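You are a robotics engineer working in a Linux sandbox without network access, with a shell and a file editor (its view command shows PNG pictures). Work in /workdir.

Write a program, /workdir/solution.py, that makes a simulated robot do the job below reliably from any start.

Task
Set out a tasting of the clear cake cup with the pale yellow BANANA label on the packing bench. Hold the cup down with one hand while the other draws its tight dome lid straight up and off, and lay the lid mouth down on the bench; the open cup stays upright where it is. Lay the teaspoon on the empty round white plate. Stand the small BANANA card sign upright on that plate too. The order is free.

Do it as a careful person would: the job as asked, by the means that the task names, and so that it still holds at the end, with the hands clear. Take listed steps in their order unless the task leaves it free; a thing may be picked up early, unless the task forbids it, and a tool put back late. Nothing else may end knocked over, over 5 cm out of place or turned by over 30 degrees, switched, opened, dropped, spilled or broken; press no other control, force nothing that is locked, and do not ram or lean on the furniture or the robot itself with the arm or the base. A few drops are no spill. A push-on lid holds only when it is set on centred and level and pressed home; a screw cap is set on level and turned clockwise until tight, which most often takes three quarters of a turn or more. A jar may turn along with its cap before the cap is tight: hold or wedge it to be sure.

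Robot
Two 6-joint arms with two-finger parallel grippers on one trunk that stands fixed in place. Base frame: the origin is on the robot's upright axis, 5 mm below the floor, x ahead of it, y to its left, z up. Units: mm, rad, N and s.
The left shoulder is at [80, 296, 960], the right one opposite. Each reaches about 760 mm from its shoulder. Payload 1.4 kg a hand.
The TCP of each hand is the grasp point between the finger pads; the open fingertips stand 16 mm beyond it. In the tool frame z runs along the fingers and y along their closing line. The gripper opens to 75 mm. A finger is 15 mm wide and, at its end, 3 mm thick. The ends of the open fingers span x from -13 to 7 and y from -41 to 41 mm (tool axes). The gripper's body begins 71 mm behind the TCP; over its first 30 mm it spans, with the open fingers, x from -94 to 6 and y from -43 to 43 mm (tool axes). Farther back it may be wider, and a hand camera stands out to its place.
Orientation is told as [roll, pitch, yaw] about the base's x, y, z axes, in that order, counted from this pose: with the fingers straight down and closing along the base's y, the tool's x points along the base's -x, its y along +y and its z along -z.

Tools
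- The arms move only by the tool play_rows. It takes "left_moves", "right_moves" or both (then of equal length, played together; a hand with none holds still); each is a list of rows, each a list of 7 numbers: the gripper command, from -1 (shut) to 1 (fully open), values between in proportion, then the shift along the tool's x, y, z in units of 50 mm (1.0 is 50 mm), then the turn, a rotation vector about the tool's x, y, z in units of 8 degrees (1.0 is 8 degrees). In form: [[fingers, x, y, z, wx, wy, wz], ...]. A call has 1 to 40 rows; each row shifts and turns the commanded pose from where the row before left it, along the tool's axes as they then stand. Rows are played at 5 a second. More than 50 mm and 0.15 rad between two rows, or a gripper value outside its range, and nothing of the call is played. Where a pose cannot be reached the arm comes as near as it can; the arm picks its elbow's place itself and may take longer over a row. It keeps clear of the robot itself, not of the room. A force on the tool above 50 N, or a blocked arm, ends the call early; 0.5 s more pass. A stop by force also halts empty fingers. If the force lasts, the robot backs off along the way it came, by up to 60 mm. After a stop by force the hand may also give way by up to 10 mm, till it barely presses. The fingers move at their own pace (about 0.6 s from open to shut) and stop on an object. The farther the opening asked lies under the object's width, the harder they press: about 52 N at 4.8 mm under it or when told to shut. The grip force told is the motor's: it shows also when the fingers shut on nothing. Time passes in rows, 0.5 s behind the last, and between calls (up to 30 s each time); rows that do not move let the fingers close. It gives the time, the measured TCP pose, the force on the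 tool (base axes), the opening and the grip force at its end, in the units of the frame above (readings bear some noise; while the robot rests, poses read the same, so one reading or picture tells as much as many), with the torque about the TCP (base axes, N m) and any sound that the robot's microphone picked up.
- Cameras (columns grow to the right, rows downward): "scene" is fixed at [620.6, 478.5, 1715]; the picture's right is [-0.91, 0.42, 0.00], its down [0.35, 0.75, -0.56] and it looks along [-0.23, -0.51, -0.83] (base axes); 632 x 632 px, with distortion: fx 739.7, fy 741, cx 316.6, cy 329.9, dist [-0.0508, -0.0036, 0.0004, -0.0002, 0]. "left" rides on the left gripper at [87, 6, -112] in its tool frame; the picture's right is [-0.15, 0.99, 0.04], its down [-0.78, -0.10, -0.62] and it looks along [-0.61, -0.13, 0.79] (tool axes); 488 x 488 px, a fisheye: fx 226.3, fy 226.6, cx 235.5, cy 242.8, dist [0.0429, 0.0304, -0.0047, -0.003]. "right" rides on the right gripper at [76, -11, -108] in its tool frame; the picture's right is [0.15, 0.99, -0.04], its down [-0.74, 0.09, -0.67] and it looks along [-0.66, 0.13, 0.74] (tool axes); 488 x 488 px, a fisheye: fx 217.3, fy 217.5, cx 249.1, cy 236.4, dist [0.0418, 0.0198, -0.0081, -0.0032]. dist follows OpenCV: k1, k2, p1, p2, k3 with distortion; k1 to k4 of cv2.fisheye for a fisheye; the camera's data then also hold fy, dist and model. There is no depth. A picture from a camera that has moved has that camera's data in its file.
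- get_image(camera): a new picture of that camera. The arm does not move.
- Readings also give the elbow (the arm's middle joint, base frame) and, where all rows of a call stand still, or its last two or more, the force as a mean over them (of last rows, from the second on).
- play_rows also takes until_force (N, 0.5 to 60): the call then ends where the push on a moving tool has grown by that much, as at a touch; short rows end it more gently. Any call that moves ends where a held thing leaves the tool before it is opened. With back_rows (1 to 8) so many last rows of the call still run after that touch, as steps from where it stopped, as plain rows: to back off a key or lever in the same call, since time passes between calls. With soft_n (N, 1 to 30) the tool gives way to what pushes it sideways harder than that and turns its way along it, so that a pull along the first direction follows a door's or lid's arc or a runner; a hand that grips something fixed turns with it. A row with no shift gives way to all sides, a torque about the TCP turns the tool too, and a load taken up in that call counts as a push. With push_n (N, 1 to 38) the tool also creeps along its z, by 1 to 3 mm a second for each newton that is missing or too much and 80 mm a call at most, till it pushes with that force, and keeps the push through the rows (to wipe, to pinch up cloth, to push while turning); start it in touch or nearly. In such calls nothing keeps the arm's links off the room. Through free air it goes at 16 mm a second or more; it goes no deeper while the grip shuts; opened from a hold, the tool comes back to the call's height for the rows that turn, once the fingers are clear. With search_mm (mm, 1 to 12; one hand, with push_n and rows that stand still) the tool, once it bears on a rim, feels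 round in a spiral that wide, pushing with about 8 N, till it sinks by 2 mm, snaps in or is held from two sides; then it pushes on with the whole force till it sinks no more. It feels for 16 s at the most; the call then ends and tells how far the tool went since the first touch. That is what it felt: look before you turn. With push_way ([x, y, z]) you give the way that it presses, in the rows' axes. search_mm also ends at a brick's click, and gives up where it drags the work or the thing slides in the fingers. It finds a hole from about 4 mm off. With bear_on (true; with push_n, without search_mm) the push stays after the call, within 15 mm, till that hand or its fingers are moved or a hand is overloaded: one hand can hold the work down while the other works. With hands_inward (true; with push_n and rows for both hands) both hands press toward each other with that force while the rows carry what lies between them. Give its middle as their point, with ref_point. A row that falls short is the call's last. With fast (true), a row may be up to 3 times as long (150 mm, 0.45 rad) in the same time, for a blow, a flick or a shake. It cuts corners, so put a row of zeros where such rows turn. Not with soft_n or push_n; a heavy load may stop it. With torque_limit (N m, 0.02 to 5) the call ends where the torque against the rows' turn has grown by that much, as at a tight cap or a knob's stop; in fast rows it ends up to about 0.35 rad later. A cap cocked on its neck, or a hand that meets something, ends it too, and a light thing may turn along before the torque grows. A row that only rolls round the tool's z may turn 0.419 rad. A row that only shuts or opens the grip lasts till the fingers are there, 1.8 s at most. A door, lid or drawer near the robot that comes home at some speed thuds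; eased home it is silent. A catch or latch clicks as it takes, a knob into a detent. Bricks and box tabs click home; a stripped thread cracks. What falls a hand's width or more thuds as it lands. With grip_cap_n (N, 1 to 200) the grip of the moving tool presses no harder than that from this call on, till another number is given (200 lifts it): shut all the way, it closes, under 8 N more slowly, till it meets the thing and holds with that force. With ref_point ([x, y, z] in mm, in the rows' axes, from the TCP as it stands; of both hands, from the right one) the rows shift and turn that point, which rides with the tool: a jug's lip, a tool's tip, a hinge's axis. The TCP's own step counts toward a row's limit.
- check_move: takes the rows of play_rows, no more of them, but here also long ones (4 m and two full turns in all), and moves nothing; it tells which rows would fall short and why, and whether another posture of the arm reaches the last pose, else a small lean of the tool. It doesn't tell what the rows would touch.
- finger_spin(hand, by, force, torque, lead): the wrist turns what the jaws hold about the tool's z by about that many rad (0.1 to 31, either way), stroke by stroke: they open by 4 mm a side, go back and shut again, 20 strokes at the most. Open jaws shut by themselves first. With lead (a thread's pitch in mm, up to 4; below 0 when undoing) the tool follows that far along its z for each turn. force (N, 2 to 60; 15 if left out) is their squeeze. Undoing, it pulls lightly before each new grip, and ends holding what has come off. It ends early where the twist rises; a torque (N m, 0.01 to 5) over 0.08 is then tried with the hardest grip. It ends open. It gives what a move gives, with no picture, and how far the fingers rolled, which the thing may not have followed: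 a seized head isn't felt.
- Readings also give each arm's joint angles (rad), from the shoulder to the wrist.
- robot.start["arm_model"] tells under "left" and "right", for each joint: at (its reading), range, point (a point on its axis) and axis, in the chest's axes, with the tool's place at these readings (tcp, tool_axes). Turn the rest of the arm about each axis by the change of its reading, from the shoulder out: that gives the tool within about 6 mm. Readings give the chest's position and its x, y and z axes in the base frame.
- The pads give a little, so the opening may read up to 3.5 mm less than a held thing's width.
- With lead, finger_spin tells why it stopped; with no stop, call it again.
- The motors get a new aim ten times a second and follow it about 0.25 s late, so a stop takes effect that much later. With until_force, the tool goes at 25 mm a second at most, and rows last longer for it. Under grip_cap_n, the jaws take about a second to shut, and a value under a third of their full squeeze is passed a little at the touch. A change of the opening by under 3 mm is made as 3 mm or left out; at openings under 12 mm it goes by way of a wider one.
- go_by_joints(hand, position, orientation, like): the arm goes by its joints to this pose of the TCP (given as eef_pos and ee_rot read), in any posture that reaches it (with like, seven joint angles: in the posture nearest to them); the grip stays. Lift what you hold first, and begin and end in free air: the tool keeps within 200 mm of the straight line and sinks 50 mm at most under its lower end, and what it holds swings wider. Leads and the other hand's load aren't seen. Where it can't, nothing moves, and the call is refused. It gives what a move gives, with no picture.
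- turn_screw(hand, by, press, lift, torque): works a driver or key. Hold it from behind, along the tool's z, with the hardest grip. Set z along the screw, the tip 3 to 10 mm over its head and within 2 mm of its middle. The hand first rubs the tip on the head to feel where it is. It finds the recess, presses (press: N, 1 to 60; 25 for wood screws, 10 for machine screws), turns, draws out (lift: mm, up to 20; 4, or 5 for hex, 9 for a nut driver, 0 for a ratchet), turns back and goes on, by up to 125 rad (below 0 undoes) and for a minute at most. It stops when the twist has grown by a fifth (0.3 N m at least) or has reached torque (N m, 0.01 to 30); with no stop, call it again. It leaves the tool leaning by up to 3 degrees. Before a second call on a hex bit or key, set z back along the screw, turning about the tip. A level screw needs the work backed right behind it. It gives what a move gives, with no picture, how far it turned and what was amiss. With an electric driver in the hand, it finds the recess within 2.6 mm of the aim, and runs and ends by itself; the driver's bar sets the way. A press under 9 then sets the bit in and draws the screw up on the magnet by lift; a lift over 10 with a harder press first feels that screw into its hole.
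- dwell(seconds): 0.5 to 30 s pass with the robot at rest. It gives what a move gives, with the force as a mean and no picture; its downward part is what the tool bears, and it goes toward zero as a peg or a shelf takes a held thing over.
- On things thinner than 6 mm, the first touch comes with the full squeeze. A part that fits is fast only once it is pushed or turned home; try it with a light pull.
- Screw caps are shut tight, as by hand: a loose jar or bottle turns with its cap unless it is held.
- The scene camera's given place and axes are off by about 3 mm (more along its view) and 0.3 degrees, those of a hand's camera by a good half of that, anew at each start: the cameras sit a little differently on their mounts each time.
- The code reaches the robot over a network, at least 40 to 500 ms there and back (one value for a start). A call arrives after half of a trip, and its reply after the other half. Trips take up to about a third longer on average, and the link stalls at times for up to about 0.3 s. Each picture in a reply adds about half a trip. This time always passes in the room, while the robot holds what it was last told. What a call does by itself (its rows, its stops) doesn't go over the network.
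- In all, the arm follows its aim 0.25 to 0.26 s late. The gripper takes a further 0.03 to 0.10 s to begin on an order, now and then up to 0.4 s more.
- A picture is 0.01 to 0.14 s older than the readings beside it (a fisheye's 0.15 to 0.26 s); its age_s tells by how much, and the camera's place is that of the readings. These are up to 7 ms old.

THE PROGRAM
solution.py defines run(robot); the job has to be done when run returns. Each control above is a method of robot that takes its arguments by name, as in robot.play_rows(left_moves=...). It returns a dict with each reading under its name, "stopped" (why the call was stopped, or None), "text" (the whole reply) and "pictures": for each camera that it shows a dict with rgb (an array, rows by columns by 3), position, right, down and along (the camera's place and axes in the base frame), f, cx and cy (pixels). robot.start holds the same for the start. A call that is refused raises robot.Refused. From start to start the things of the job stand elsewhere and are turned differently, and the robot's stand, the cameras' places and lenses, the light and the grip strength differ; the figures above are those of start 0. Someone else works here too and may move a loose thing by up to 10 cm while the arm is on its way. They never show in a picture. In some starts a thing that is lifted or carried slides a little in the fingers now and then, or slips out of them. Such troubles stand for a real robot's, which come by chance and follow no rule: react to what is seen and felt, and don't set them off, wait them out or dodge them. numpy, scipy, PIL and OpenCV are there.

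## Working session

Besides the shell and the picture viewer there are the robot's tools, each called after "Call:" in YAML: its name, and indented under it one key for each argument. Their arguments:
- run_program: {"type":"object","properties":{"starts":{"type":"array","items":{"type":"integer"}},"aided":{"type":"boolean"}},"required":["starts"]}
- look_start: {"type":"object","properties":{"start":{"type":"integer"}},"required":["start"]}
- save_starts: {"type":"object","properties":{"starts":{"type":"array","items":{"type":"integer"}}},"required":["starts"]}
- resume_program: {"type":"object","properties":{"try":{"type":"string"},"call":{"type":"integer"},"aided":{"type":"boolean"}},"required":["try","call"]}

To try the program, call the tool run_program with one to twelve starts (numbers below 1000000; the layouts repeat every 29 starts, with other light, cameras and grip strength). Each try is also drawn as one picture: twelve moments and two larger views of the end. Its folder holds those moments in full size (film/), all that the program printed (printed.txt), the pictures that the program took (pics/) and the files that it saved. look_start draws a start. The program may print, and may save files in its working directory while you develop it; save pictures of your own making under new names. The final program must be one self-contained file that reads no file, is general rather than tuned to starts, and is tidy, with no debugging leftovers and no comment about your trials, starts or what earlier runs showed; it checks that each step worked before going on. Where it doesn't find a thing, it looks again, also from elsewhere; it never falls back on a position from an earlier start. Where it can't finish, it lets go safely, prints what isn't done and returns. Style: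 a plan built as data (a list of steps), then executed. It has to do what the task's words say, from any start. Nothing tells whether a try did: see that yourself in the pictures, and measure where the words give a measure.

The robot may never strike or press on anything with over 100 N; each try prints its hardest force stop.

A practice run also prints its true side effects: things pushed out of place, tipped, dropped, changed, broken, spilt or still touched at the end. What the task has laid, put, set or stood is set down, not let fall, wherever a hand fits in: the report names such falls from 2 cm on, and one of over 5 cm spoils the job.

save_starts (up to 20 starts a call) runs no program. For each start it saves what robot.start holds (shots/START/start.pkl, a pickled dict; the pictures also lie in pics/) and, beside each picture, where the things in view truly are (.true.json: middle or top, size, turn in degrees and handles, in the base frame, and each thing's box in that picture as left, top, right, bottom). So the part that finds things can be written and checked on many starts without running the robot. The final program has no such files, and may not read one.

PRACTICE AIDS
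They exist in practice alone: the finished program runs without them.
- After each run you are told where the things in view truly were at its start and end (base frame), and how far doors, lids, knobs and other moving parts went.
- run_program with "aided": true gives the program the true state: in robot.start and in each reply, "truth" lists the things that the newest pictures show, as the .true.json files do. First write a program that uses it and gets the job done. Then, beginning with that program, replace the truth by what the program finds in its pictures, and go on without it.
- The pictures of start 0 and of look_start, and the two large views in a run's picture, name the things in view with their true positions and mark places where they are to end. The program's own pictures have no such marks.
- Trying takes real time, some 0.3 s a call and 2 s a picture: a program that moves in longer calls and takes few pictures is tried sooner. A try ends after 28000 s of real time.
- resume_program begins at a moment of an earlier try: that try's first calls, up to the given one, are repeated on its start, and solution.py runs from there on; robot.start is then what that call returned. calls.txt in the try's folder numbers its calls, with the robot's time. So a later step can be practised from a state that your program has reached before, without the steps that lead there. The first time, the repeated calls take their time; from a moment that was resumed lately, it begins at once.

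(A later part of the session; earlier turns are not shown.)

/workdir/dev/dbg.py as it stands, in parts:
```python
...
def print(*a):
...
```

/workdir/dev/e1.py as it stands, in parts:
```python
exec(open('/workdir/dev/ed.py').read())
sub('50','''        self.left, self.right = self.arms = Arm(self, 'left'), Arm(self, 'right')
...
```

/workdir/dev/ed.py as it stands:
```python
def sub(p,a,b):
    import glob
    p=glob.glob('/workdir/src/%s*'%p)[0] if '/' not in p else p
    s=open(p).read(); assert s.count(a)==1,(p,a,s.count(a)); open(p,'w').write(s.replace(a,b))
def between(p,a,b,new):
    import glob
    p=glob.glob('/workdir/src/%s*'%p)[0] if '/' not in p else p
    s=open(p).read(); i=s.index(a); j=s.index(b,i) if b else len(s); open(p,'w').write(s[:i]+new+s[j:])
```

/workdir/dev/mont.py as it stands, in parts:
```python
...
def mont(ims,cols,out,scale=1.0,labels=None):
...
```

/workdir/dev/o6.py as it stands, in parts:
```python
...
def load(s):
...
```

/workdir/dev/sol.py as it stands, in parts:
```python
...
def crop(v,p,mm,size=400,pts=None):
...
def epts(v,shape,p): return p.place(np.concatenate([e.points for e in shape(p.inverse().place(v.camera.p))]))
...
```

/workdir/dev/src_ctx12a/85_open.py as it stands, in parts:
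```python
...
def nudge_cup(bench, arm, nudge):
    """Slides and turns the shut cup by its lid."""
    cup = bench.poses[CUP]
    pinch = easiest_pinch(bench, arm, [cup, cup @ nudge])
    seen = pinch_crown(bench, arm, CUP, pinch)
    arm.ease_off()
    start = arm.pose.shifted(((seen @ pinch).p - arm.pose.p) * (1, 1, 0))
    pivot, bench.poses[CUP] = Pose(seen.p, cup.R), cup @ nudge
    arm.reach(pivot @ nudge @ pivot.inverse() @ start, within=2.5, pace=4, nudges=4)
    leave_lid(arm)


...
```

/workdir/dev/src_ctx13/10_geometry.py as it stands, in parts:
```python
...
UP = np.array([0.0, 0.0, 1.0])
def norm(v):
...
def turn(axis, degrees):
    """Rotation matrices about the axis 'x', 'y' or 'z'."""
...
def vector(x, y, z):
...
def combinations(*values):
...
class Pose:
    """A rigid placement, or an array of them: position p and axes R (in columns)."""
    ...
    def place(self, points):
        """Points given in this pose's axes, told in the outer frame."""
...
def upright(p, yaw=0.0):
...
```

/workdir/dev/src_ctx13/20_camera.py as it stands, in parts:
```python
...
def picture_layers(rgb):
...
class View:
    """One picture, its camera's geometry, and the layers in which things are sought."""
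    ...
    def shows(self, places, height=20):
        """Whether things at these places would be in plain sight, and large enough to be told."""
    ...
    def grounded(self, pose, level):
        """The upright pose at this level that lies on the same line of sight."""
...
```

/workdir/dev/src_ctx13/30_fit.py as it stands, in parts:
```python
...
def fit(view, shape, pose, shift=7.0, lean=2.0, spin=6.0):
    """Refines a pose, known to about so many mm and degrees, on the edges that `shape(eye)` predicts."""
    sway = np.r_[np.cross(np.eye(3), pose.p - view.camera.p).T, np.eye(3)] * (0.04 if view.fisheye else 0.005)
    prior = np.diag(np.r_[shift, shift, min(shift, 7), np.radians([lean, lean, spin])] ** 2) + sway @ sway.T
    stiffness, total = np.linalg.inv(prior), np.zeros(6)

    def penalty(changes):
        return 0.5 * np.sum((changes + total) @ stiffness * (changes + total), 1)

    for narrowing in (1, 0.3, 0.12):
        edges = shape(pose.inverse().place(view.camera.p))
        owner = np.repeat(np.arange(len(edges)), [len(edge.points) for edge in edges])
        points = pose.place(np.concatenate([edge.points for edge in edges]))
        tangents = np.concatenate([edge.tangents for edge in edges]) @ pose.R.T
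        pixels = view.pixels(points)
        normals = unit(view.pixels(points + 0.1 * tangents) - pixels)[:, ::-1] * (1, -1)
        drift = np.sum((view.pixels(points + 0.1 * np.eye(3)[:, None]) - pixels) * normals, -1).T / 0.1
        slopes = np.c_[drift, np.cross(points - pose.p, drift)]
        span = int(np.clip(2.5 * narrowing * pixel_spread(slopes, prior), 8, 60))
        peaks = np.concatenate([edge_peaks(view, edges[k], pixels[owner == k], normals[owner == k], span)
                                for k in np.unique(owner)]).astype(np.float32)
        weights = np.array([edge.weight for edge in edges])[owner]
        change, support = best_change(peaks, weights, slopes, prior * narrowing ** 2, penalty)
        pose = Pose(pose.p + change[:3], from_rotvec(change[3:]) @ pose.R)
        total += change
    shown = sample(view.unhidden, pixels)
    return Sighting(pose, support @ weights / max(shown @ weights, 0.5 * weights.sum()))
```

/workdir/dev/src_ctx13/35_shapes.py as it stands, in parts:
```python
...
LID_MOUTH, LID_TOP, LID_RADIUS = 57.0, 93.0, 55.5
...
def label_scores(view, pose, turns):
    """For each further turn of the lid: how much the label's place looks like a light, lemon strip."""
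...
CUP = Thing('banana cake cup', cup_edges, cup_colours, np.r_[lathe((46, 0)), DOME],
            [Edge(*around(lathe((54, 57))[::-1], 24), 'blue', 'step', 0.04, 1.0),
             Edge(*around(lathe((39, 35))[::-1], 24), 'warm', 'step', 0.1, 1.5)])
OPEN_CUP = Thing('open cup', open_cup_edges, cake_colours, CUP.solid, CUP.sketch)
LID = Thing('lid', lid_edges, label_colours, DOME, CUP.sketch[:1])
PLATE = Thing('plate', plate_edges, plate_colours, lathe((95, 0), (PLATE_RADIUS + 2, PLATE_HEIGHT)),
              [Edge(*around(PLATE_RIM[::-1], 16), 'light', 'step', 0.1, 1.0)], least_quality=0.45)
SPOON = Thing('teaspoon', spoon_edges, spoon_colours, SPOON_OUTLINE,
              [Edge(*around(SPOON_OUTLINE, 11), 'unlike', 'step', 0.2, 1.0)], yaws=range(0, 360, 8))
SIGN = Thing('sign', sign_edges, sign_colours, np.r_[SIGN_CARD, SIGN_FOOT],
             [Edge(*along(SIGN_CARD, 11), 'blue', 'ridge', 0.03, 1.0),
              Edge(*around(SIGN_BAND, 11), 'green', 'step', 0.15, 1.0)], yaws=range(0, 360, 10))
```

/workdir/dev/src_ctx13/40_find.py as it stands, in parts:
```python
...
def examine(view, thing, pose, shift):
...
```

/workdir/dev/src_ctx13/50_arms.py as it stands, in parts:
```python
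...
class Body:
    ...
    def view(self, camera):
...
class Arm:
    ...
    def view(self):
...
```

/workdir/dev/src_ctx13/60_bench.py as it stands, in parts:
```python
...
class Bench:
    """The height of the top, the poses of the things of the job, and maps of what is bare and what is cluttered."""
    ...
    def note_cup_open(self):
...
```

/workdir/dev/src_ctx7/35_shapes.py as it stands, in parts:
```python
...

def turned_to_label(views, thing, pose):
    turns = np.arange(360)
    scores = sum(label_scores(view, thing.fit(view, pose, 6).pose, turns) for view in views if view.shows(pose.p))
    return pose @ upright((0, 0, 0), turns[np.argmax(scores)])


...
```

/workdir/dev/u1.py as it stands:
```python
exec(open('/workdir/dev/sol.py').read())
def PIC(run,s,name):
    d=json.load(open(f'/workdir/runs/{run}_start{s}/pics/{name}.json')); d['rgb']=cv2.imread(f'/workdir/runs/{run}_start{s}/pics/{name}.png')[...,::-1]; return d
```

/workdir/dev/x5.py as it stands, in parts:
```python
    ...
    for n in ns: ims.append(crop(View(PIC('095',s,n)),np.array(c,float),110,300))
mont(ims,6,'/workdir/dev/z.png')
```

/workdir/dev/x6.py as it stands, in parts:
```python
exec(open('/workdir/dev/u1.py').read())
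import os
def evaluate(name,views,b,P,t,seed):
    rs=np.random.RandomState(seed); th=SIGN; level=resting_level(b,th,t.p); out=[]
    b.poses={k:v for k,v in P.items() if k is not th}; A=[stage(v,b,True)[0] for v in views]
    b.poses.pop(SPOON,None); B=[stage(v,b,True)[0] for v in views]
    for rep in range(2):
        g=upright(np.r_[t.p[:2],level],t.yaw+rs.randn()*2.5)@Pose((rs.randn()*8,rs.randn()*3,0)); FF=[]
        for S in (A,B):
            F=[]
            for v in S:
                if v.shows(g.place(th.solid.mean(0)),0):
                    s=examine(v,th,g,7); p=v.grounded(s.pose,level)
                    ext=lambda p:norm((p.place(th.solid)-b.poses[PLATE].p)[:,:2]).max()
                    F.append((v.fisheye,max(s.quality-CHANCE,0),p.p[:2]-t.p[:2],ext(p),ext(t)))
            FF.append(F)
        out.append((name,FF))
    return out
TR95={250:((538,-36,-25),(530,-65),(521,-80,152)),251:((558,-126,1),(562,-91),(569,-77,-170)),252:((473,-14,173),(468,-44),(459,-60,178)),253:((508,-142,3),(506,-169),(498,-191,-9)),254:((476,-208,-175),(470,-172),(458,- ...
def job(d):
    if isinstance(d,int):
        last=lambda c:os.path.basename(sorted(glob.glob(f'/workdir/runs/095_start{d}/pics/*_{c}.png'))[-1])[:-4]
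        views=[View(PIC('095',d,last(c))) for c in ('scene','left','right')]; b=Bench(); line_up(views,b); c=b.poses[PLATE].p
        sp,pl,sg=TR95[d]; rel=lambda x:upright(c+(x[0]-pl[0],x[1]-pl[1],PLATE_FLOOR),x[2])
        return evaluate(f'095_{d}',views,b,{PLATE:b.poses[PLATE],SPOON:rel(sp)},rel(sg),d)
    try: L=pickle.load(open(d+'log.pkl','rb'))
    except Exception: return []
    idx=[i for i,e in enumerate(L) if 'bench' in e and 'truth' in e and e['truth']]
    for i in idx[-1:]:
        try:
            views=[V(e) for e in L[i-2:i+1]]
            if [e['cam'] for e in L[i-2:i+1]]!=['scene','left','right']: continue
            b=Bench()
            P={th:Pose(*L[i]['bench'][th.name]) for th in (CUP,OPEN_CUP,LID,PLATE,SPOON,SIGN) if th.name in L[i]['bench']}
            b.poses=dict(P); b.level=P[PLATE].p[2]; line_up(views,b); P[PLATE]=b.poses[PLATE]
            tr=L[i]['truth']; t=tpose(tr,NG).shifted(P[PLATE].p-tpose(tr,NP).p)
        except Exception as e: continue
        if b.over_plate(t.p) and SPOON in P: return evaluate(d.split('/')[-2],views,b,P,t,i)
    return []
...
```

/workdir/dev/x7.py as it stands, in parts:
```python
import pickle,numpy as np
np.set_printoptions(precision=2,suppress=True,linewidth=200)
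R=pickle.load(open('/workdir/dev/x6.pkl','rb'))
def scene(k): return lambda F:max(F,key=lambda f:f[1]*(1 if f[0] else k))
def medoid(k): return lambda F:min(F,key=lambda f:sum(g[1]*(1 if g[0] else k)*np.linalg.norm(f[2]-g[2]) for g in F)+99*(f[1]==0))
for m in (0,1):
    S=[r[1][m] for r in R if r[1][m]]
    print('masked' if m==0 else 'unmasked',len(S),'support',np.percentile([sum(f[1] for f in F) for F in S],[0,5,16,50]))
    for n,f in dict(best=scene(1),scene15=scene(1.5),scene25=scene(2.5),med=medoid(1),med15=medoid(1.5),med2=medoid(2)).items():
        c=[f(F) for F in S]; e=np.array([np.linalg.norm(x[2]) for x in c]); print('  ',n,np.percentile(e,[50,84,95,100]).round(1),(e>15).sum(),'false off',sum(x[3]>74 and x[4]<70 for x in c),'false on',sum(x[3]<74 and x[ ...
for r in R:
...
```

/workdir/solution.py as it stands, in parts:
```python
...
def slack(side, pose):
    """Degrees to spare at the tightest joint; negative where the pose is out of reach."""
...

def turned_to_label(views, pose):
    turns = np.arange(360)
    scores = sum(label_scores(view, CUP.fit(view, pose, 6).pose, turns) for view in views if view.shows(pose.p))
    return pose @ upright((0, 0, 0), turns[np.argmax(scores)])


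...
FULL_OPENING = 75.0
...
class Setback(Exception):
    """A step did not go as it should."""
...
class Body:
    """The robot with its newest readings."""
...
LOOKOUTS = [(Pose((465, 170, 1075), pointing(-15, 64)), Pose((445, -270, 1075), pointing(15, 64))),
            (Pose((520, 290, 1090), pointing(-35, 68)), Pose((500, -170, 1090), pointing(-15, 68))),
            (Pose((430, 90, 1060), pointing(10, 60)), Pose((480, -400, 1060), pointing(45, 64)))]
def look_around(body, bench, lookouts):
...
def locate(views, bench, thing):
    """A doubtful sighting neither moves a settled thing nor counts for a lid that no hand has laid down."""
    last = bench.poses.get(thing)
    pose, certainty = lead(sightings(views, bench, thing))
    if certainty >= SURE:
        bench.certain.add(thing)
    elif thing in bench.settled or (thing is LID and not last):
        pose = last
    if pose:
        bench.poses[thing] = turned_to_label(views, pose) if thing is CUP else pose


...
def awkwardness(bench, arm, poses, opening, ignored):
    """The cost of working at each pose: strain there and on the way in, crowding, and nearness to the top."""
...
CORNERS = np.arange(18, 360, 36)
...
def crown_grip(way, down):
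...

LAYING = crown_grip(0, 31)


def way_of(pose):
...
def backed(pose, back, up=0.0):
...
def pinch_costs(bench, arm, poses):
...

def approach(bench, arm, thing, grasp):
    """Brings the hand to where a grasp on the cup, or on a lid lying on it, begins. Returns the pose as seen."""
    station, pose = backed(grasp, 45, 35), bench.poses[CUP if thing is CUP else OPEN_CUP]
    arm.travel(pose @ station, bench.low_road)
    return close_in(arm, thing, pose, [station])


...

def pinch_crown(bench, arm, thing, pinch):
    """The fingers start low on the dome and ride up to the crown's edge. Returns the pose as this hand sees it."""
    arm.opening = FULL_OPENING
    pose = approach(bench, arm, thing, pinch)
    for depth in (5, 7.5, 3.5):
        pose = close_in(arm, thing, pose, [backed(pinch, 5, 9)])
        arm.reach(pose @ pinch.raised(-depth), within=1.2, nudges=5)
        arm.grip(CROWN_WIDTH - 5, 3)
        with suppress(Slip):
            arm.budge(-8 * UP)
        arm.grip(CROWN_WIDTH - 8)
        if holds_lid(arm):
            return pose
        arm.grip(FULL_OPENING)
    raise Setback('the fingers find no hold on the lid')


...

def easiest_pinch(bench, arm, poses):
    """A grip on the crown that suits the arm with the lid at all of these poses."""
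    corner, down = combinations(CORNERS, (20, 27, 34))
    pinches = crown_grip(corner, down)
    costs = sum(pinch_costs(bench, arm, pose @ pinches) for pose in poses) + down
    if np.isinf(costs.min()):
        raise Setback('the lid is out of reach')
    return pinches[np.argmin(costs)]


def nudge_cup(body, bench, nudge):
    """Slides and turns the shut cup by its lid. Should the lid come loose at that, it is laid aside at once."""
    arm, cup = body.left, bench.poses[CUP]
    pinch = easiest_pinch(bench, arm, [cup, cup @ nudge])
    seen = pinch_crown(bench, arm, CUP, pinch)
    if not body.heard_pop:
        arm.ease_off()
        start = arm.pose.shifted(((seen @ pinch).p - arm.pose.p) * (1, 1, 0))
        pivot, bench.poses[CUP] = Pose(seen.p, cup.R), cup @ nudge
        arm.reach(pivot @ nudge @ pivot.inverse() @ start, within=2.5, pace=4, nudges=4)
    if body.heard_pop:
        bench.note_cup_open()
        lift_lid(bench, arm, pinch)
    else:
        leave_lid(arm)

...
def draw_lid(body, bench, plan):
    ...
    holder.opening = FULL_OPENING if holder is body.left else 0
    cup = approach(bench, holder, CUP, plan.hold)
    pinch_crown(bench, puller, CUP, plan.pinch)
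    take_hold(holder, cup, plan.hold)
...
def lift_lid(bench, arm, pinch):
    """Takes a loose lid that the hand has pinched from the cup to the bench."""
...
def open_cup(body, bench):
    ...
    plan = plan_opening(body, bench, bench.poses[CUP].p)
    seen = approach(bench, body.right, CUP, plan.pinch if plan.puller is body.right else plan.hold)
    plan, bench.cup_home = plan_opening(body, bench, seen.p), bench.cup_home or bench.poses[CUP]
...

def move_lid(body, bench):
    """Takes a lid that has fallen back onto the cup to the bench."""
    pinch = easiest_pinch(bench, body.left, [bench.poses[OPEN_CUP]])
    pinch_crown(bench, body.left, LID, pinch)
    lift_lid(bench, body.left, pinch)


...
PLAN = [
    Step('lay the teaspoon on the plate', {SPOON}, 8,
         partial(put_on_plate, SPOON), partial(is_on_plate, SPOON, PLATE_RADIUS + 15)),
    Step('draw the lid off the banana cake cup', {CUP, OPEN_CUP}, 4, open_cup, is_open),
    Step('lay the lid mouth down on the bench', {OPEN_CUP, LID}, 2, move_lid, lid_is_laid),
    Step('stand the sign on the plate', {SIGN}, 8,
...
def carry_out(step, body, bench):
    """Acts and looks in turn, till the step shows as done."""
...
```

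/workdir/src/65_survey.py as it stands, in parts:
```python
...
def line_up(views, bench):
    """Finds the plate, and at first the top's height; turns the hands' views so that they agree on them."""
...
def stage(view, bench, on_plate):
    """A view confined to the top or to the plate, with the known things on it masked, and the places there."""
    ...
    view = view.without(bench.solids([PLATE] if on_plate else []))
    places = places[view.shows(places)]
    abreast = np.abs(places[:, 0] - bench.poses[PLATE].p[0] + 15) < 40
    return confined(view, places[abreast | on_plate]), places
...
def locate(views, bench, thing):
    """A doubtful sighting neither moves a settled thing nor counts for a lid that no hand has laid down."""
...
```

```bash
cd /workdir && cp solution.py dev/solution_096.py && rm -rf dev/src_ctx13 && cp -r src dev/src_ctx13; for s in 261 263 268; do echo $s; ls runs/096_start$s/pics | grep png | sed 's/.png//;s/_left/L/;s/_right/R/;s/_scene/S/' | tr '\n' ' '; echo; ls runs/096_start$s/film | tr '\n' ' '; echo; done
```

```text
261
000L 000R 000S 006S 008L 012R 017L 020L 036L 041L 059S 061L 065R 071R 075L 077R 080R 092L 095L 142S 144L 147R 152L 157L 168L 179L 185S 187L 190R 195L 198L 212L 222L 238S 240L 243R 251R 262R 265R 280S 282L 285R 
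00_0s.png 01_48s.png 02_65s.png 03_89s.png 04_119s.png 05_141s.png 06_176s.png 07_198s.png 08_255s.png 09_303s.png 10_343s.png 11_393s.png 
263
000L 000R 000S 006S 008L 012R 017L 020L 036L 042L 061S 063L 067R 074R 080L 082R 086R 103L 113L 163S 165L 168R 173R 184R 186R 203S 205L 208R 215R 227S 229L 232R 237S 239L 242R 
00_0s.png 01_13s.png 02_66s.png 03_84s.png 04_96s.png 05_130s.png 06_154s.png 07_199s.png 08_228s.png 09_269s.png 10_315s.png 11_351s.png 
268
000L 000R 000S 006S 008L 012R 017R 021R 037R 039R 058S 060L 064R 069R 073L 075R 078R 094L 097L 154S 156L 159R 163R 176S 178L 181R 186S 188L 191R 195R 206R 209R 223S 225L 228R 
00_0s.png 01_13s.png 02_63s.png 03_81s.png 04_98s.png 05_123s.png 06_152s.png 07_186s.png 08_218s.png 09_249s.png 10_307s.png 11_335s.png 
```

View /workdir/runs/096_start261/film.png

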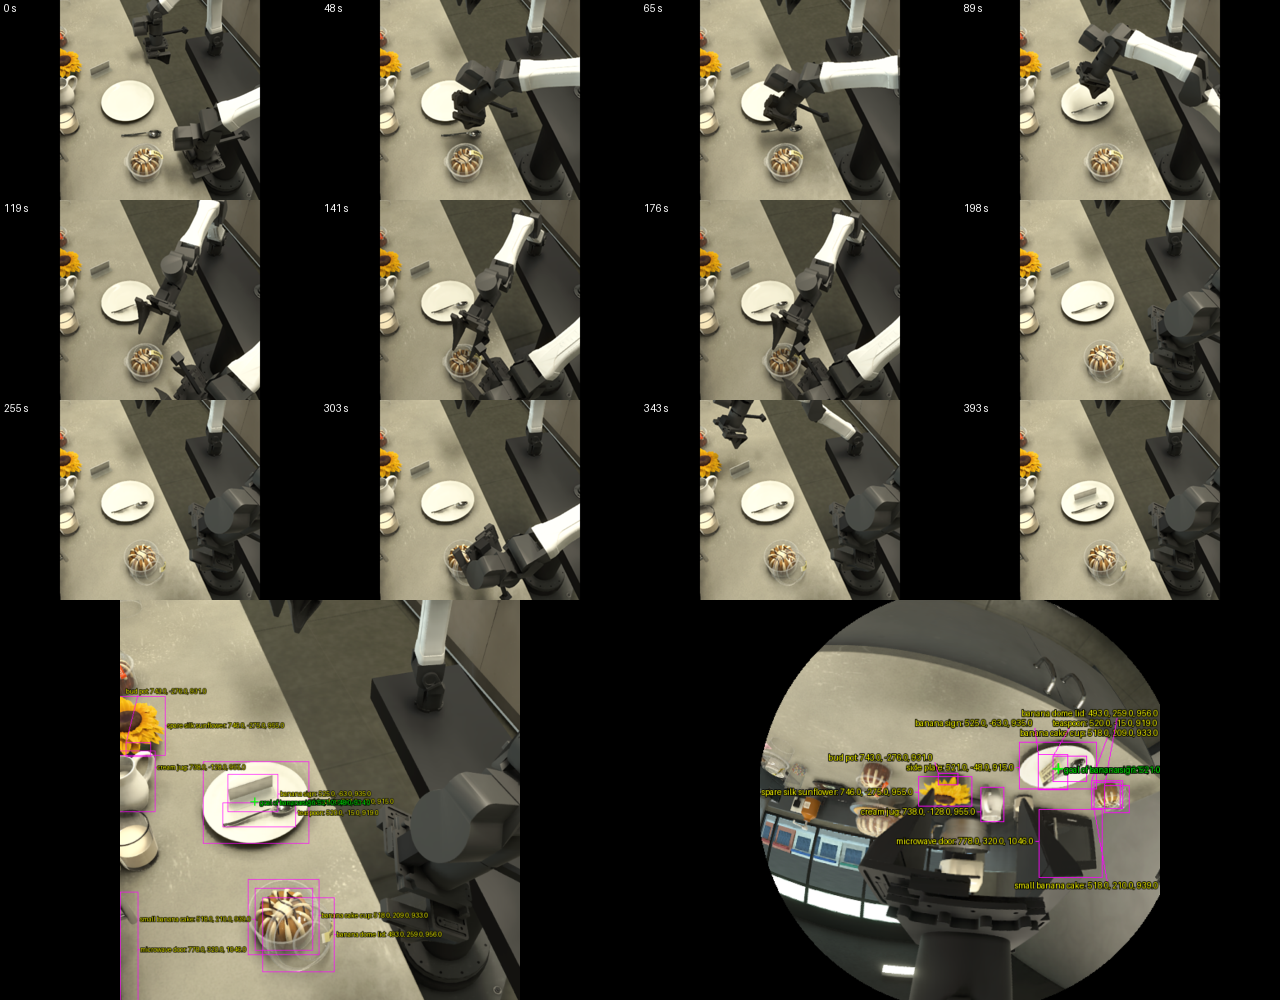

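```bash
cd /workdir && cat > dev/x8.py <<'EOF'
exec(open('/workdir/dev/u1.py').read())
ims=[]
def add(s,c,mm,ns):
    for n in ns.split():
        n=n.replace('S','_scene').replace('L','_left').replace('R','_right')
        im=crop(View(PIC('096',s,n)),np.array(c,float),mm,300); cv2.putText(im,f'{s} {n}',(4,16),0,.55,(0,0,255),1); ims.append(im)
add(261,(510,225,950),110,'142S 144L 147R 152L 185S 187L')
add(263,(520,-50,910),150,'163S 184R 186R 203S 215R 227S')
add(268,(580,-330,935),220,'154S 163R 176S 186S 195R 223S')
mont(ims,6,'/workdir/dev/z.png')
EOF
python3 dev/x8.py
```

```text
(no output)
```

View /workdir/dev/z.png

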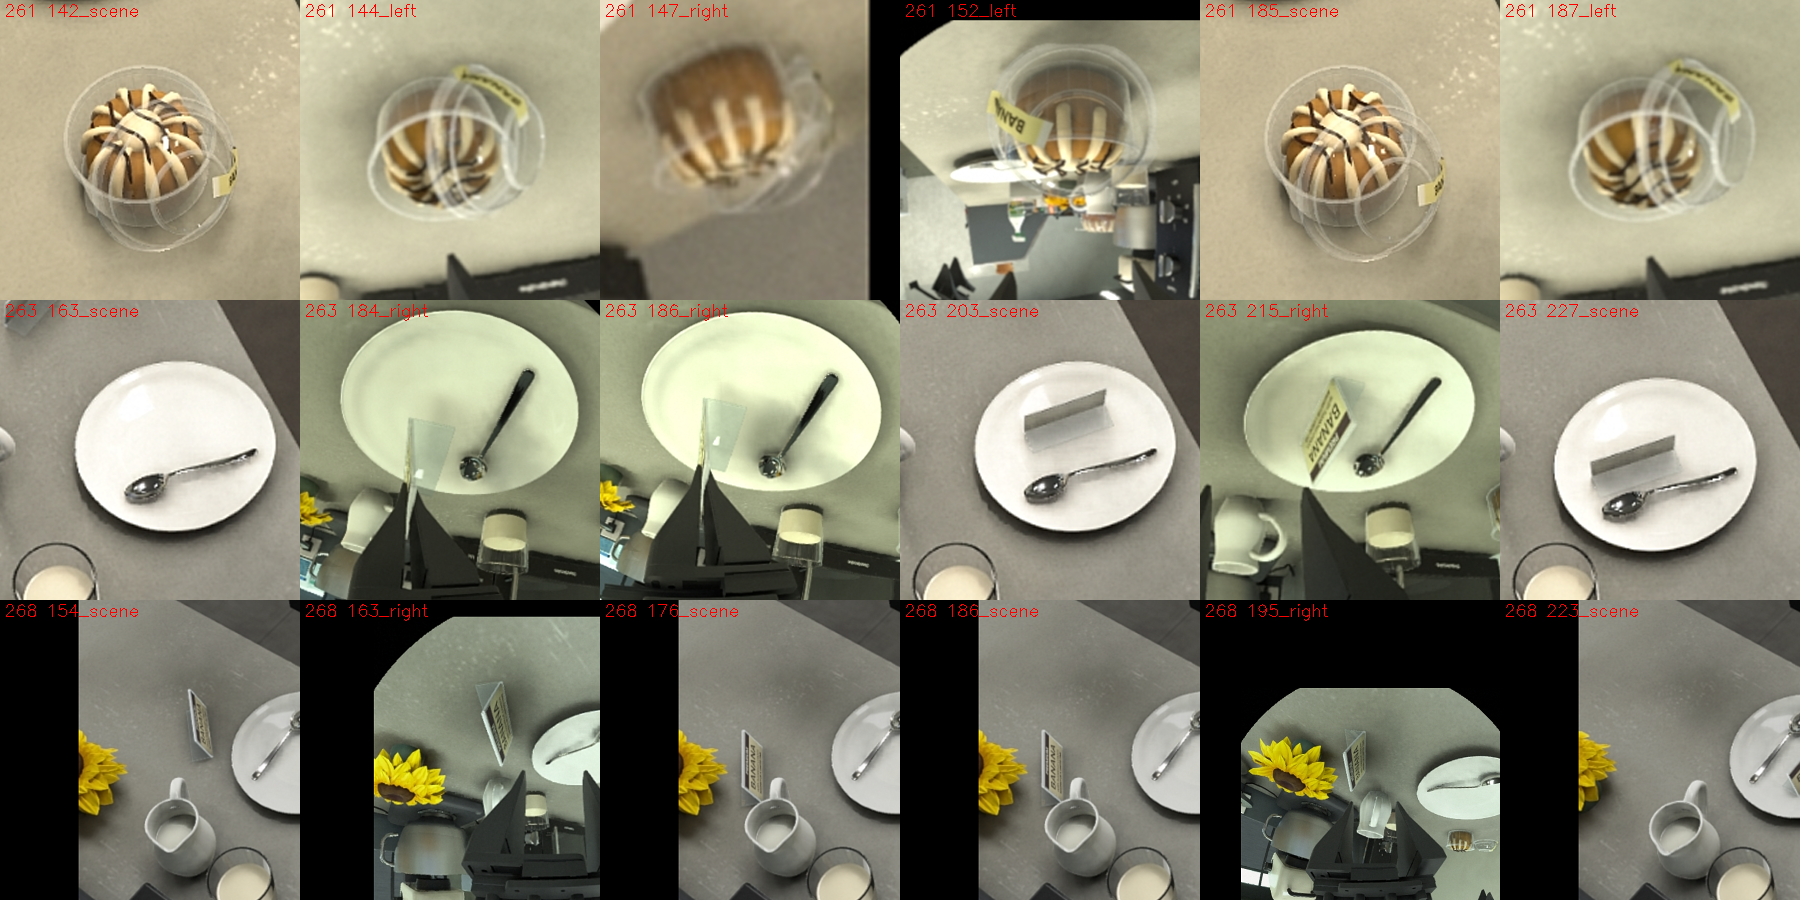

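```bash
cd /workdir && cat > dev/x9.py <<'EOF'
exec(open('/workdir/dev/u1.py').read())
ims=[]; b=Bench()
for k,tri in enumerate(('006 008 012','061 063 067','163 165 168','203 205 208')):
    views=[View(PIC('096',263,a+'_'+c)) for a,c in zip(tri.split(),('scene','left','right'))]
    line_up(views,b); b.certain=set(); c=b.poses[PLATE].p
    locate(views,b,SPOON); print('spoon',(b.poses[SPOON].p-c)[:2],round(b.poses[SPOON].yaw))
for g in ((0,-18,0),(-6,-17,0),(0,-12,0),(6,-17,-10),(0,-24,0)):
    G=b.poses[SIGN]=upright(c+(g[0],g[1],9),g[2]); b.certain=set()
    locate(views,b,SIGN); P=b.poses.pop(SIGN)
    S=[stage(v,b,True)[0] for v in views]
    print('sign',(P.p-c)[:2],round(P.yaw),int(norm((P.place(SIGN.solid)-c)[:,:2]).max()),SIGN in b.certain,
      [('%.2f'%s.quality,(v.grounded(s.pose,P.p[2]).p-c)[:2].round().tolist()) for v in S for s in [examine(v,SIGN,G,7)]])
    if len(ims)<6:
      for v in S: ims.append(crop(v,c,110,300,epts(v,SIGN.shape,examine(v,SIGN,G,7).pose)[::3]))
mont(ims,6,'/workdir/dev/z.png')
EOF
python3 dev/x9.py
```

```text
spoon [ 56.5 172.1] 6
spoon [-4.7 33.1] 0
spoon [-2.4 36.1] -1
spoon [-1.2 36.2] -1
sign [-29.4 -28.6] 4 85 True [('0.14', [-3.0, -23.0]), ('0.08', [-6.0, -21.0]), ('0.24', [-29.0, -29.0])]
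sign [-16.7 -51.9] 0 89 True [('0.12', [-2.0, -23.0]), ('0.10', [-6.0, -21.0]), ('0.27', [-17.0, -52.0])]
sign [-16.  -51.7] 0 88 True [('0.16', [-3.0, -23.0]), ('0.08', [-6.0, -20.0]), ('0.27', [-16.0, -52.0])]
sign [-16.1 -51.6] -1 88 True [('0.16', [-2.0, -23.0]), ('0.07', [-7.0, -21.0]), ('0.28', [-16.0, -52.0])]
sign [ -5.2 -28.9] -2 64 True [('0.15', [-3.0, -23.0]), ('0.07', [-6.0, -21.0]), ('0.48', [-5.0, -29.0])]
```

View /workdir/dev/z.png

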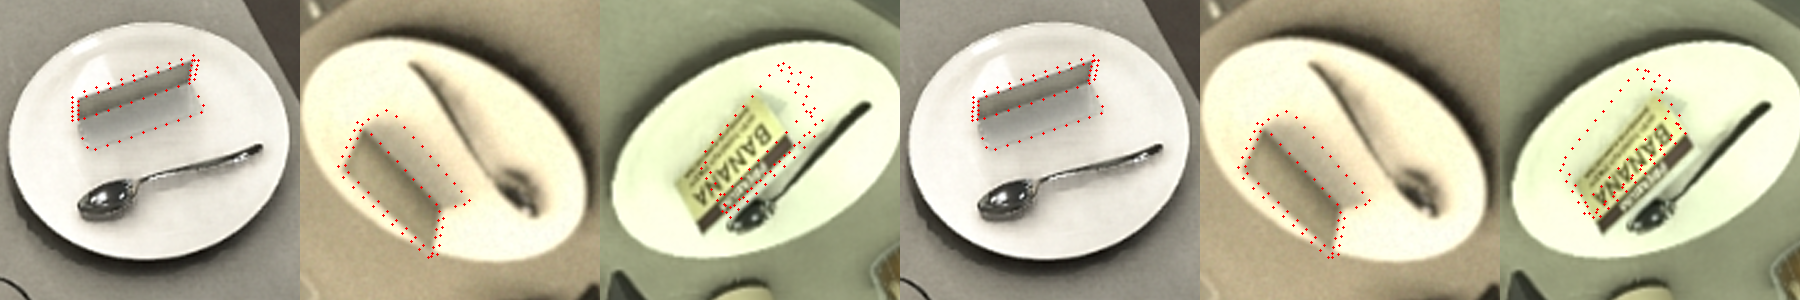

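```bash
cd /workdir && sed -n 1,60p src/20_camera.py
```

```text
# ---------------------------------------------------------------- pictures

def blur(image, sigma):
    return cv2.GaussianBlur(image.astype(np.float32), (0, 0), sigma)


def disc(radius):
    size = 2 * int(round(radius)) + 1
    return cv2.getStructuringElement(cv2.MORPH_ELLIPSE, (size, size))


def sample(image, pixels):
    shape = pixels.shape[:-1]
    at = pixels.astype(np.float32).reshape(-1, shape[-1], 2)
    values = cv2.remap(image, at[..., 0], at[..., 1], cv2.INTER_LINEAR, borderMode=cv2.BORDER_REPLICATE)
    return values.reshape(shape + image.shape[2:])


def picture_layers(rgb):
    colours = np.log(blur(rgb, 0.7) + 12)
    light, (red, green, blue) = colours.mean(-1), cv2.split(colours)
    background = np.log(cv2.medianBlur(rgb, 53).astype(np.float32) + 12)
    unlike = np.tanh((np.abs(colours - background).mean(-1) / 0.3) ** 2)
    busy = np.tanh((cv2.morphologyEx(blur(light, 0.6), cv2.MORPH_GRADIENT, disc(1)) / 0.25) ** 2)
    return {'light': light, 'green': green, 'blue': blue, 'warm': red - blue, 'lemon': 3.5 * green - 2.5 * red - blue,
            'unlike': cv2.morphologyEx(unlike, cv2.MORPH_CLOSE, disc(3)),
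            'busy': cv2.erode(cv2.dilate(busy, disc(4)), disc(5))}


class View:
    """One picture, its camera's geometry, and the layers in which things are sought."""

    def __init__(self, picture):
        self.rgb = np.ascontiguousarray(picture['rgb'], np.uint8)
        axes = np.array([picture['right'], picture['down'], picture['along']]).T
        self.camera = Pose(picture['position'], Rotation.from_matrix(axes).as_matrix())
        self.focal = np.array([picture['f'], picture.get('fy', picture['f'])])
        self.centre = np.array([picture['cx'], picture['cy']])
        self.lens = np.array(picture.get('dist', np.zeros(5)))
        self.fisheye = picture.get('model') == 'fisheye'
        self.layers = picture_layers(self.rgb)
        self.bare, self.foreground = np.ones(self.rgb.shape[:2], np.float32), np.zeros((0, 2))
        self.unhidden = np.zeros_like(self.bare)
        self.unhidden[3:-3, 3:-3] = 1
        if self.fisheye:
            self.unhidden *= cv2.erode((blur(self.rgb.max(-1), 1) > 9).astype(np.uint8), disc(5))

    def pixels(self, points):
        seen = (points - self.camera.p) @ self.camera.R
        k = self.lens
        if self.fisheye:
            radius = norm(seen[..., :2]) + 1e-9
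            angle = np.arctan2(radius, seen[..., 2])
            stretch = np.polyval([k[3], k[2], k[1], k[0], 1], np.minimum(angle ** 2, 1.9))
            flat = seen[..., :2] * (angle * stretch / radius)[..., None]
        else:
            flat = seen[..., :2] / np.maximum(seen[..., 2:], 1)
            square = np.minimum(np.sum(flat ** 2, -1, keepdims=True), 1.5)
```

```bash
cd /workdir && python3 - <<'EOF'
exec(open('/workdir/dev/ed.py').read())
sub('20','''        self.layers = picture_layers(self.rgb)
''','''        self.sway = 0.04 if self.fisheye else 0.005  # how far it may truly point from where it is said to (rad)
        self.layers = picture_layers(self.rgb)
''')
sub('30','* (0.04 if view.fisheye else 0.005)','* view.sway')
s=open('dev/x6.py').read()
s=s.replace('''    b.poses.pop(SPOON,None); B=[stage(v,b,True)[0] for v in views]
''','''    B=[copy(v) for v in A]
    for v in B: v.sway=0.005
''').replace('for S in (A,B):','for S,sh in ((A,7),(B,7),(B,4)):').replace('examine(v,th,g,7)','examine(v,th,g,sh)').replace('ext(p),ext(t)))','ext(p),ext(t),g.p[:2]-t.p[:2]))')
s=s.replace("def job(d):","""TR95.update({260:((510,-219,8),(510,-245),(505,-262,7)),261:((520,-15,-176),(521,-48),(525,-63,10)),262:((548,-1,168),(538,-34),(533,-43,-179)),263:((520,-9,-3),(522,-43),(542,-45,-4)),264:((521,-20,169),(511,-54),(506,-69,-178)),265:((559,-14,-12),(543,-49),(537,-66,1)),266:((483,-109,-3),(484,-140),(481,-158,-12)),267:((551,-128,-6),(549,-159),(529,-164,168)),268:((471,-187,-177),(467,-153),(475,-134,-179)),269:((444,-26,163),(433,-55),(409,-64,169))})
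def job(d):
    run='095' if isinstance(d,int) and d<260 else '096'""").replace("runs/095_start{d}","runs/{run}_start{d}").replace("PIC('095'","PIC(run")
open('dev/x6.py','w').write(s)
open('dev/x7.py','w').write('''import pickle,numpy as np
np.set_printoptions(precision=2,suppress=True,linewidth=200)
R=pickle.load(open('/workdir/dev/x6.pkl','rb'))
def medoid(k,w=0): return lambda F:min(F,key=lambda f:sum(g[1]*(1 if g[0] else k)*np.linalg.norm(f[2]-g[2]) for g in F)+w*np.linalg.norm(f[2]-f[5])+99*(f[1]==0))
for m in (0,1,2):
    S=[r[1][m] for r in R if r[1][m]]
    print(m,len(S),'support',np.percentile([sum(f[1] for f in F) for F in S],[0,5,16,50]))
    for n,f in dict(med1=medoid(1),med18=medoid(1.8),p15=medoid(1.8,.15),p3=medoid(1.8,.3),p3k1=medoid(1,.3)).items():
        c=[f(F) for F in S]; e=np.array([np.linalg.norm(x[2]) for x in c]); print('  ',n,np.percentile(e,[50,84,95,100]).round(1),(e>15).sum(),'false off',sum(x[3]>74 and x[4]<70 for x in c),sum(x[3]>81 and x[4]<76 for x in c))
''')
EOF
time python3 dev/x6.py; python3 dev/x7.py
```

```text
162
0 162 support [0.   0.17 0.36 0.57]
   med1 [ 4.3  8.3 19.9 49.8] 11 false off 6 2
   med18 [ 3.4  7.4 13.  49.8] 8 false off 5 1
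   p15 [ 3.3  7.1 13.  49.8] 8 false off 5 1
   p3 [ 3.4  6.7  9.2 49.8] 7 false off 4 1
   p3k1 [ 3.5  7.1  8.7 49.8] 7 false off 4 1
1 162 support [0.   0.18 0.43 0.66]
   med1 [ 3.1  7.2  9.3 33.7] 6 false off 4 0
   med18 [ 3.   7.1  9.  32.2] 5 false off 3 0
   p15 [ 3.   6.6  8.7 32.2] 5 false off 3 0
   p3 [ 3.1  6.5  8.4 32.2] 5 false off 3 0
   p3k1 [ 3.2  6.6  8.7 32.2] 4 false off 3 0
2 162 support [0.   0.14 0.41 0.61]
   med1 [ 3.   6.9 10.1 23.9] 5 false off 3 0
   med18 [ 3.   6.7 10.1 26.1] 6 false off 5 1
   p15 [ 3.   6.9 11.4 23.9] 6 false off 4 1
   p3 [ 3.   6.5 11.4 23.9] 6 false off 4 1
   p3k1 [ 3.3  6.9 11.4 23.8] 5 false off 3 0
real	3m27.208s
user	6m46.630s
sys	0m3.114s
```

```bash
cd /workdir && sed -n 60,97p src/20_camera.py | grep -n -A6 "def without\|def grounded"; python3 - <<'EOF'
exec(open('/workdir/dev/ed.py').read())
sub('65','''    places = places[view.shows(places)]
    abreast''','''    if on_plate:  # the views are lined up on it
        view.sway = STEADY
    places = places[view.shows(places)]
    abreast''')
sub('20','''        self.sway = 0.04 if self.fisheye else 0.005  # how far it may truly point from where it is said to (rad)
''','''        self.sway = SHAKY if self.fisheye else STEADY
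''')
sub('20','''def blur(image, sigma):''','''STEADY, SHAKY = 0.005, 0.04  # how far a camera may truly point from where it is said to (rad)


def blur(image, sigma):''')
EOF
python3 dev/x9.py | tail -5 | cut -c1-40; python3 dev/w6.py | cut -c22-55; python3 dev/x5.py | tail -6| cut -c22-55
cat > dev/y1.py <<'EOF'
exec(open('/workdir/dev/u1.py').read())
ims=[]; b=Bench()
views=[View(PIC('096',261,a)) for a in ('006_scene','008_left','012_right')]; line_up(views,b); locate(views,b,CUP); b.note_cup_open()
way,k=combinations(np.arange(0,360,20),(0,1))
tilt,out,up=np.array([(45,42,38),(40,58,35)])[k].T
C=upright((0,0,0),way)@Pose(vector(out,0,up),turn('y',tilt))@upright(-UP*LID_MOUTH,-way)
for tri in ('142 144 147','185 187 190','238 240 243'):
    views=[View(PIC('096',261,a+'_'+c)) for a,c in zip(tri.split(),('scene','left','right'))]
    line_up(views,b); b.certain=set(); locate(views,b,OPEN_CUP); cup=b.poses[OPEN_CUP]; print(cup.p,cup.yaw)
    t0=time.time()
    cands=[cup]+[cup@C[i] for i in range(len(way))]
    F=[[LID.fit(v,p,6) for v in views] for p in cands]
    Q=np.array([[s.quality for s in f] for f in F]); K=np.array([[LID.colours(v,s.pose) for v,s in zip(views,f)] for f in F])
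    L=np.array([[label_scores(v,s.pose,np.arange(-16,17,4)).max() for v,s in zip(views,f)] for f in F])
    for i in [0]+list(np.argsort(-(Q*K).sum(1))[:4]): print('  ',i and (way[i-1],tilt[i-1]),Q[i].round(2).tolist(),K[i].round(2).tolist(),L[i].round(2).tolist())
    i=np.argmax((Q*K).sum(1)); print(time.time()-t0)
    for v,s in zip(views,F[i]): ims.append(crop(v,cup.p+(0,20,40),100,200,epts(v,LID.shape,s.pose)[::2]))
mont(ims,9,'/workdir/dev/z.png')
EOF
python3 dev/y1.py | sed 's/np.int64//g'
```

```text
24:    def without(self, solids):
25-        view = copy(self)
26-        view.unhidden = self.unhidden.copy()
27-        for points in solids:
28-            view.hide(points)
29-        return view
30-
--
35:    def grounded(self, pose, level):
36-        """The upright pose at this level that lies on the same line of sight."""
37-        ray = pose.p - self.camera.p
38-        return upright(pose.p + ray * (level - pose.p[2]) / ray[2], pose.yaw)
sign [ -3.6 -29. ] -3 63 True [('0.14', 
sign [-21.3 -29.5] 3 79 True [('0.12', [
sign [-20.8 -29.2] 3 78 True [('0.16', [
sign [ -3.5 -29.3] -4 62 True [('0.16', 
sign [ -4.5 -28.8] -2 64 True [('0.15', 
] sign [-12.8  33. ] -22 73 True s
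] sign [-9.1 33.9] -21 71 True spo
] sign [-27.1  35.8] -21 87 True s
] sign [-3.6 33.6] -22 67 True spo
] sign [-6.9 34.4] -20 70 True spo
] sign [-9.3 34.6] -23 72 True spo
] sign [  1.4 -46.1] -5 77 True sp
] sign [ -1.2 -44.5] -9 76 True sp
] sign [ -1.1 -45. ] -9 77 True sp
] sign [  1.7 -45.4] -9 78 True sp
] sign [ -2.5 -45.1] -8 75 True sp
] sign [ -1.4 -44.9] -9 76 True sp
[513.4 214.2 902.9] 0.049612586650140025
   0 [0.56, 0.46, 0.25] [0.17, 0.77, 0.4] [0.07, 0.19, -0.07]
   ((120), (45)) [0.3, 0.36, 0.12] [1.0, 1.0, 0.4] [-0.16, 0.1, -0.09]
   ((100), (45)) [0.23, 0.37, 0.21] [0.76, 1.0, 0.4] [-0.15, 0.08, -0.09]
   0 [0.56, 0.46, 0.25] [0.17, 0.77, 0.4] [0.07, 0.19, -0.07]
   ((40), (40)) [0.09, 0.29, 0.17] [0.14, 1.0, 0.56] [0.07, 0.08, 0.16]
3.534935235977173
[513.6 214.1 902.9] 0.05386282809433875
   0 [0.57, 0.49, 0.26] [0.26, 0.75, 0.4] [0.06, 0.18, -0.06]
   ((100), (45)) [0.2, 0.39, 0.25] [0.99, 1.0, 0.4] [-0.16, 0.09, -0.09]
   ((120), (45)) [0.27, 0.27, 0.25] [1.0, 1.0, 0.4] [-0.13, 0.14, -0.14]
   0 [0.57, 0.49, 0.26] [0.26, 0.75, 0.4] [0.06, 0.18, -0.06]
   ((100), (40)) [0.06, 0.37, 0.19] [0.43, 1.0, 0.4] [-0.09, 0.07, -0.08]
3.623875617980957
[513.1 214.  902.9] 0.057466242324334574
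   0 [0.57, 0.12, 0.0] [0.29, 0.63, 1.0] [0.06, 0.18, 0.34]
   ((120), (45)) [0.28, 0.37, 0.0] [1.0, 1.0, 1.0] [-0.15, -0.15, 2.58]
   ((100), (45)) [0.17, 0.28, 0.0] [0.9, 0.81, 1.0] [-0.13, -0.13, 2.5]
   ((140), (45)) [0.13, 0.16, 0.0] [0.99, 1.0, 1.0] [-0.17, -0.12, 2.47]
   ((120), (40)) [0.23, 0.07, 0.0] [1.0, 0.61, 1.0] [-0.15, -0.21, 2.6]
3.636094570159912
```

View /workdir/dev/z.png

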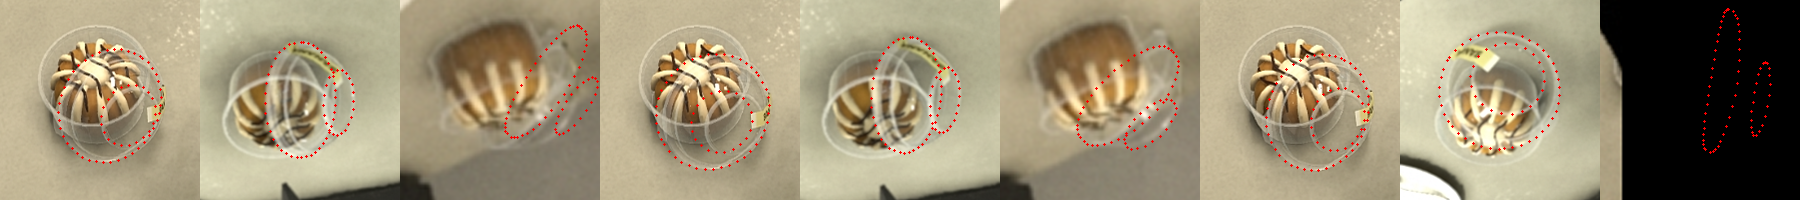

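```bash
cd /workdir && python3 - <<'EOF'
exec(open('/workdir/dev/ed.py').read())
sub('35','''def turned_to_label(views, pose):''','''def turned_to_label(views, thing, pose):''')
sub('35','label_scores(view, CUP.fit(view, pose, 6).pose, turns)','label_scores(view, thing.fit(view, pose, 6).pose, turns)')
sub('65','turned_to_label(views, pose) if','turned_to_label(views, CUP, pose) if')
sub('85','''def approach(bench, arm, thing, grasp):
    """Brings the hand to where a grasp on the cup, or on a lid lying on it, begins. Returns the pose as seen."""
    station, pose = backed(grasp, 45, 35), bench.poses[CUP if thing is CUP else OPEN_CUP]
''','''def approach(bench, arm, thing, pose, grasp):
    """Brings the hand to where a grasp on the cup or its loose lid begins. Returns the pose as seen."""
    station = backed(grasp, 45, 35)
''')
sub('85','def pinch_crown(bench, arm, thing, pinch):','def pinch_crown(bench, arm, thing, pose, pinch):')
sub('85','pose = approach(bench, arm, thing, pinch)','pose = approach(bench, arm, thing, pose, pinch)')
sub('85','seen = pinch_crown(bench, arm, CUP, pinch)','seen = pinch_crown(bench, arm, CUP, cup, pinch)')
sub('85','approach(bench, holder, CUP, plan.hold)','approach(bench, holder, CUP, bench.poses[CUP], plan.hold)')
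sub('85','pinch_crown(bench, puller, CUP, plan.pinch)','pinch_crown(bench, puller, CUP, bench.poses[CUP], plan.pinch)')
sub('85','approach(bench, body.right, CUP, plan.pinch if','approach(bench, body.right, CUP, bench.poses[CUP], plan.pinch if')
sub('85','''def easiest_pinch(bench, arm, poses):
    """A grip on the crown that suits the arm with the lid at all of these poses."""
    corner, down = combinations(CORNERS, (20, 27, 34))
    pinches = crown_grip(corner, down)
    costs = sum(pinch_costs(bench, arm, pose @ pinches) for pose in poses) + down
    if np.isinf(costs.min()):
        raise Setback('the lid is out of reach')
    return pinches[np.argmin(costs)]
''','''def easiest_pinch(arms, cost):
    """The arm and the grip on the crown for which `cost(arm, pinches)` is least."""
    corner, down = combinations(CORNERS, (20, 27, 34))
    pinches = crown_grip(corner, down)
    costs = {arm: cost(arm, pinches) + down for arm in arms}
    arm = min(arms, key=lambda arm: costs[arm].min())
    if np.isinf(costs[arm].min()):
        raise Setback('the lid is out of reach')
    return arm, pinches[np.argmin(costs[arm])]
''')
sub('85','''    arm, cup = body.left, bench.poses[CUP]
    pinch = easiest_pinch(bench, arm, [cup, cup @ nudge])
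''','''    cup = bench.poses[CUP]

    def cost(arm, pinches):
        return pinch_costs(bench, arm, cup @ pinches) + pinch_costs(bench, arm, cup @ nudge @ pinches)

    arm, pinch = easiest_pinch([body.left], cost)
''')
sub('85','''def move_lid(body, bench):
    """Takes a lid that has fallen back onto the cup to the bench."""
    pinch = easiest_pinch(bench, body.left, [bench.poses[OPEN_CUP]])
    pinch_crown(bench, body.left, LID, pinch)
    lift_lid(bench, body.left, pinch)
''','''def find_loose_lid(body, bench):
    """It lies level on the cup or leans on it. The cup's own rim looks much like a level lid, so that counts less."""
    views, cup = look_around(body, bench, LOOKOUTS[0]), bench.poses[OPEN_CUP]
    line_up(views, bench)

    def support(pose):
        qualities = [examine(view, LID, pose, 6).quality for view in views if view.shows(cup.p)]
        return sum(qualities) * (0.6 if pose is cup else 1)

    perches = [cup] + [upright(cup.p, way) @ LEANING for way in range(0, 360, 15)]
    return turned_to_label(views, LID, max(perches, key=support))


def move_lid(body, bench):
    """Takes a lid that has fallen back onto the cup to the bench."""
    lid = find_loose_lid(body, bench)

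    def cost(arm, pinches):
        return awkwardness(bench, arm, lid @ pinches, FULL_OPENING, [OPEN_CUP])

    arm, pinch = easiest_pinch(body.arms, cost)
    pinch_crown(bench, arm, LID, lid, pinch)
    lift_lid(bench, arm, pinch)
''')
sub('80','''LAYING = crown_grip(0, 31)
''','''LAYING = crown_grip(0, 31)
LEANING = Pose((45, 0, 37.5), turn('y', 44)) @ Pose(-UP * LID_MOUTH)  # a lid that rests on the top and the cup's rim
''')
EOF
cat > dev/t13.py <<'EOF'
_pc=pinch_crown
def pinch_crown(bench,arm,thing,pose,pinch):
    g=pose@pinch; print('pinch',arm.side,pose.place(UP*75).round(),pose.R[:,2].round(2),round(pose.yaw),'z',g.R[:,2].round(2),'y',g.R[:,1].round(2),'slack',slack(arm.side,g).round())
    r=_pc(bench,arm,thing,pose,pinch); print('width',arm.width); arm.view(); return r
def run(robot):
    body,bench=Body(robot),Bench(); bench.lid_is_off=True
    step=PLAN[2]; carry_out(step,body,bench); print(step.is_done(bench))
EOF
cat src/[0-9]*.py dev/t13.py > solution.py; awk 'length>120' src/*.py; sed -n '134,143p' runs/096_start261/calls.txt
```

```text
134 221.7 s get_image
135 223.6 s play_rows
136 224.6 s play_rows
137 225.7 s play_rows
138 228.2 s play_rows
139 229.4 s play_rows
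140 230.6 s play_rows
141 231.9 s play_rows
142 233.1 s play_rows
143 234.3 s play_rows
```

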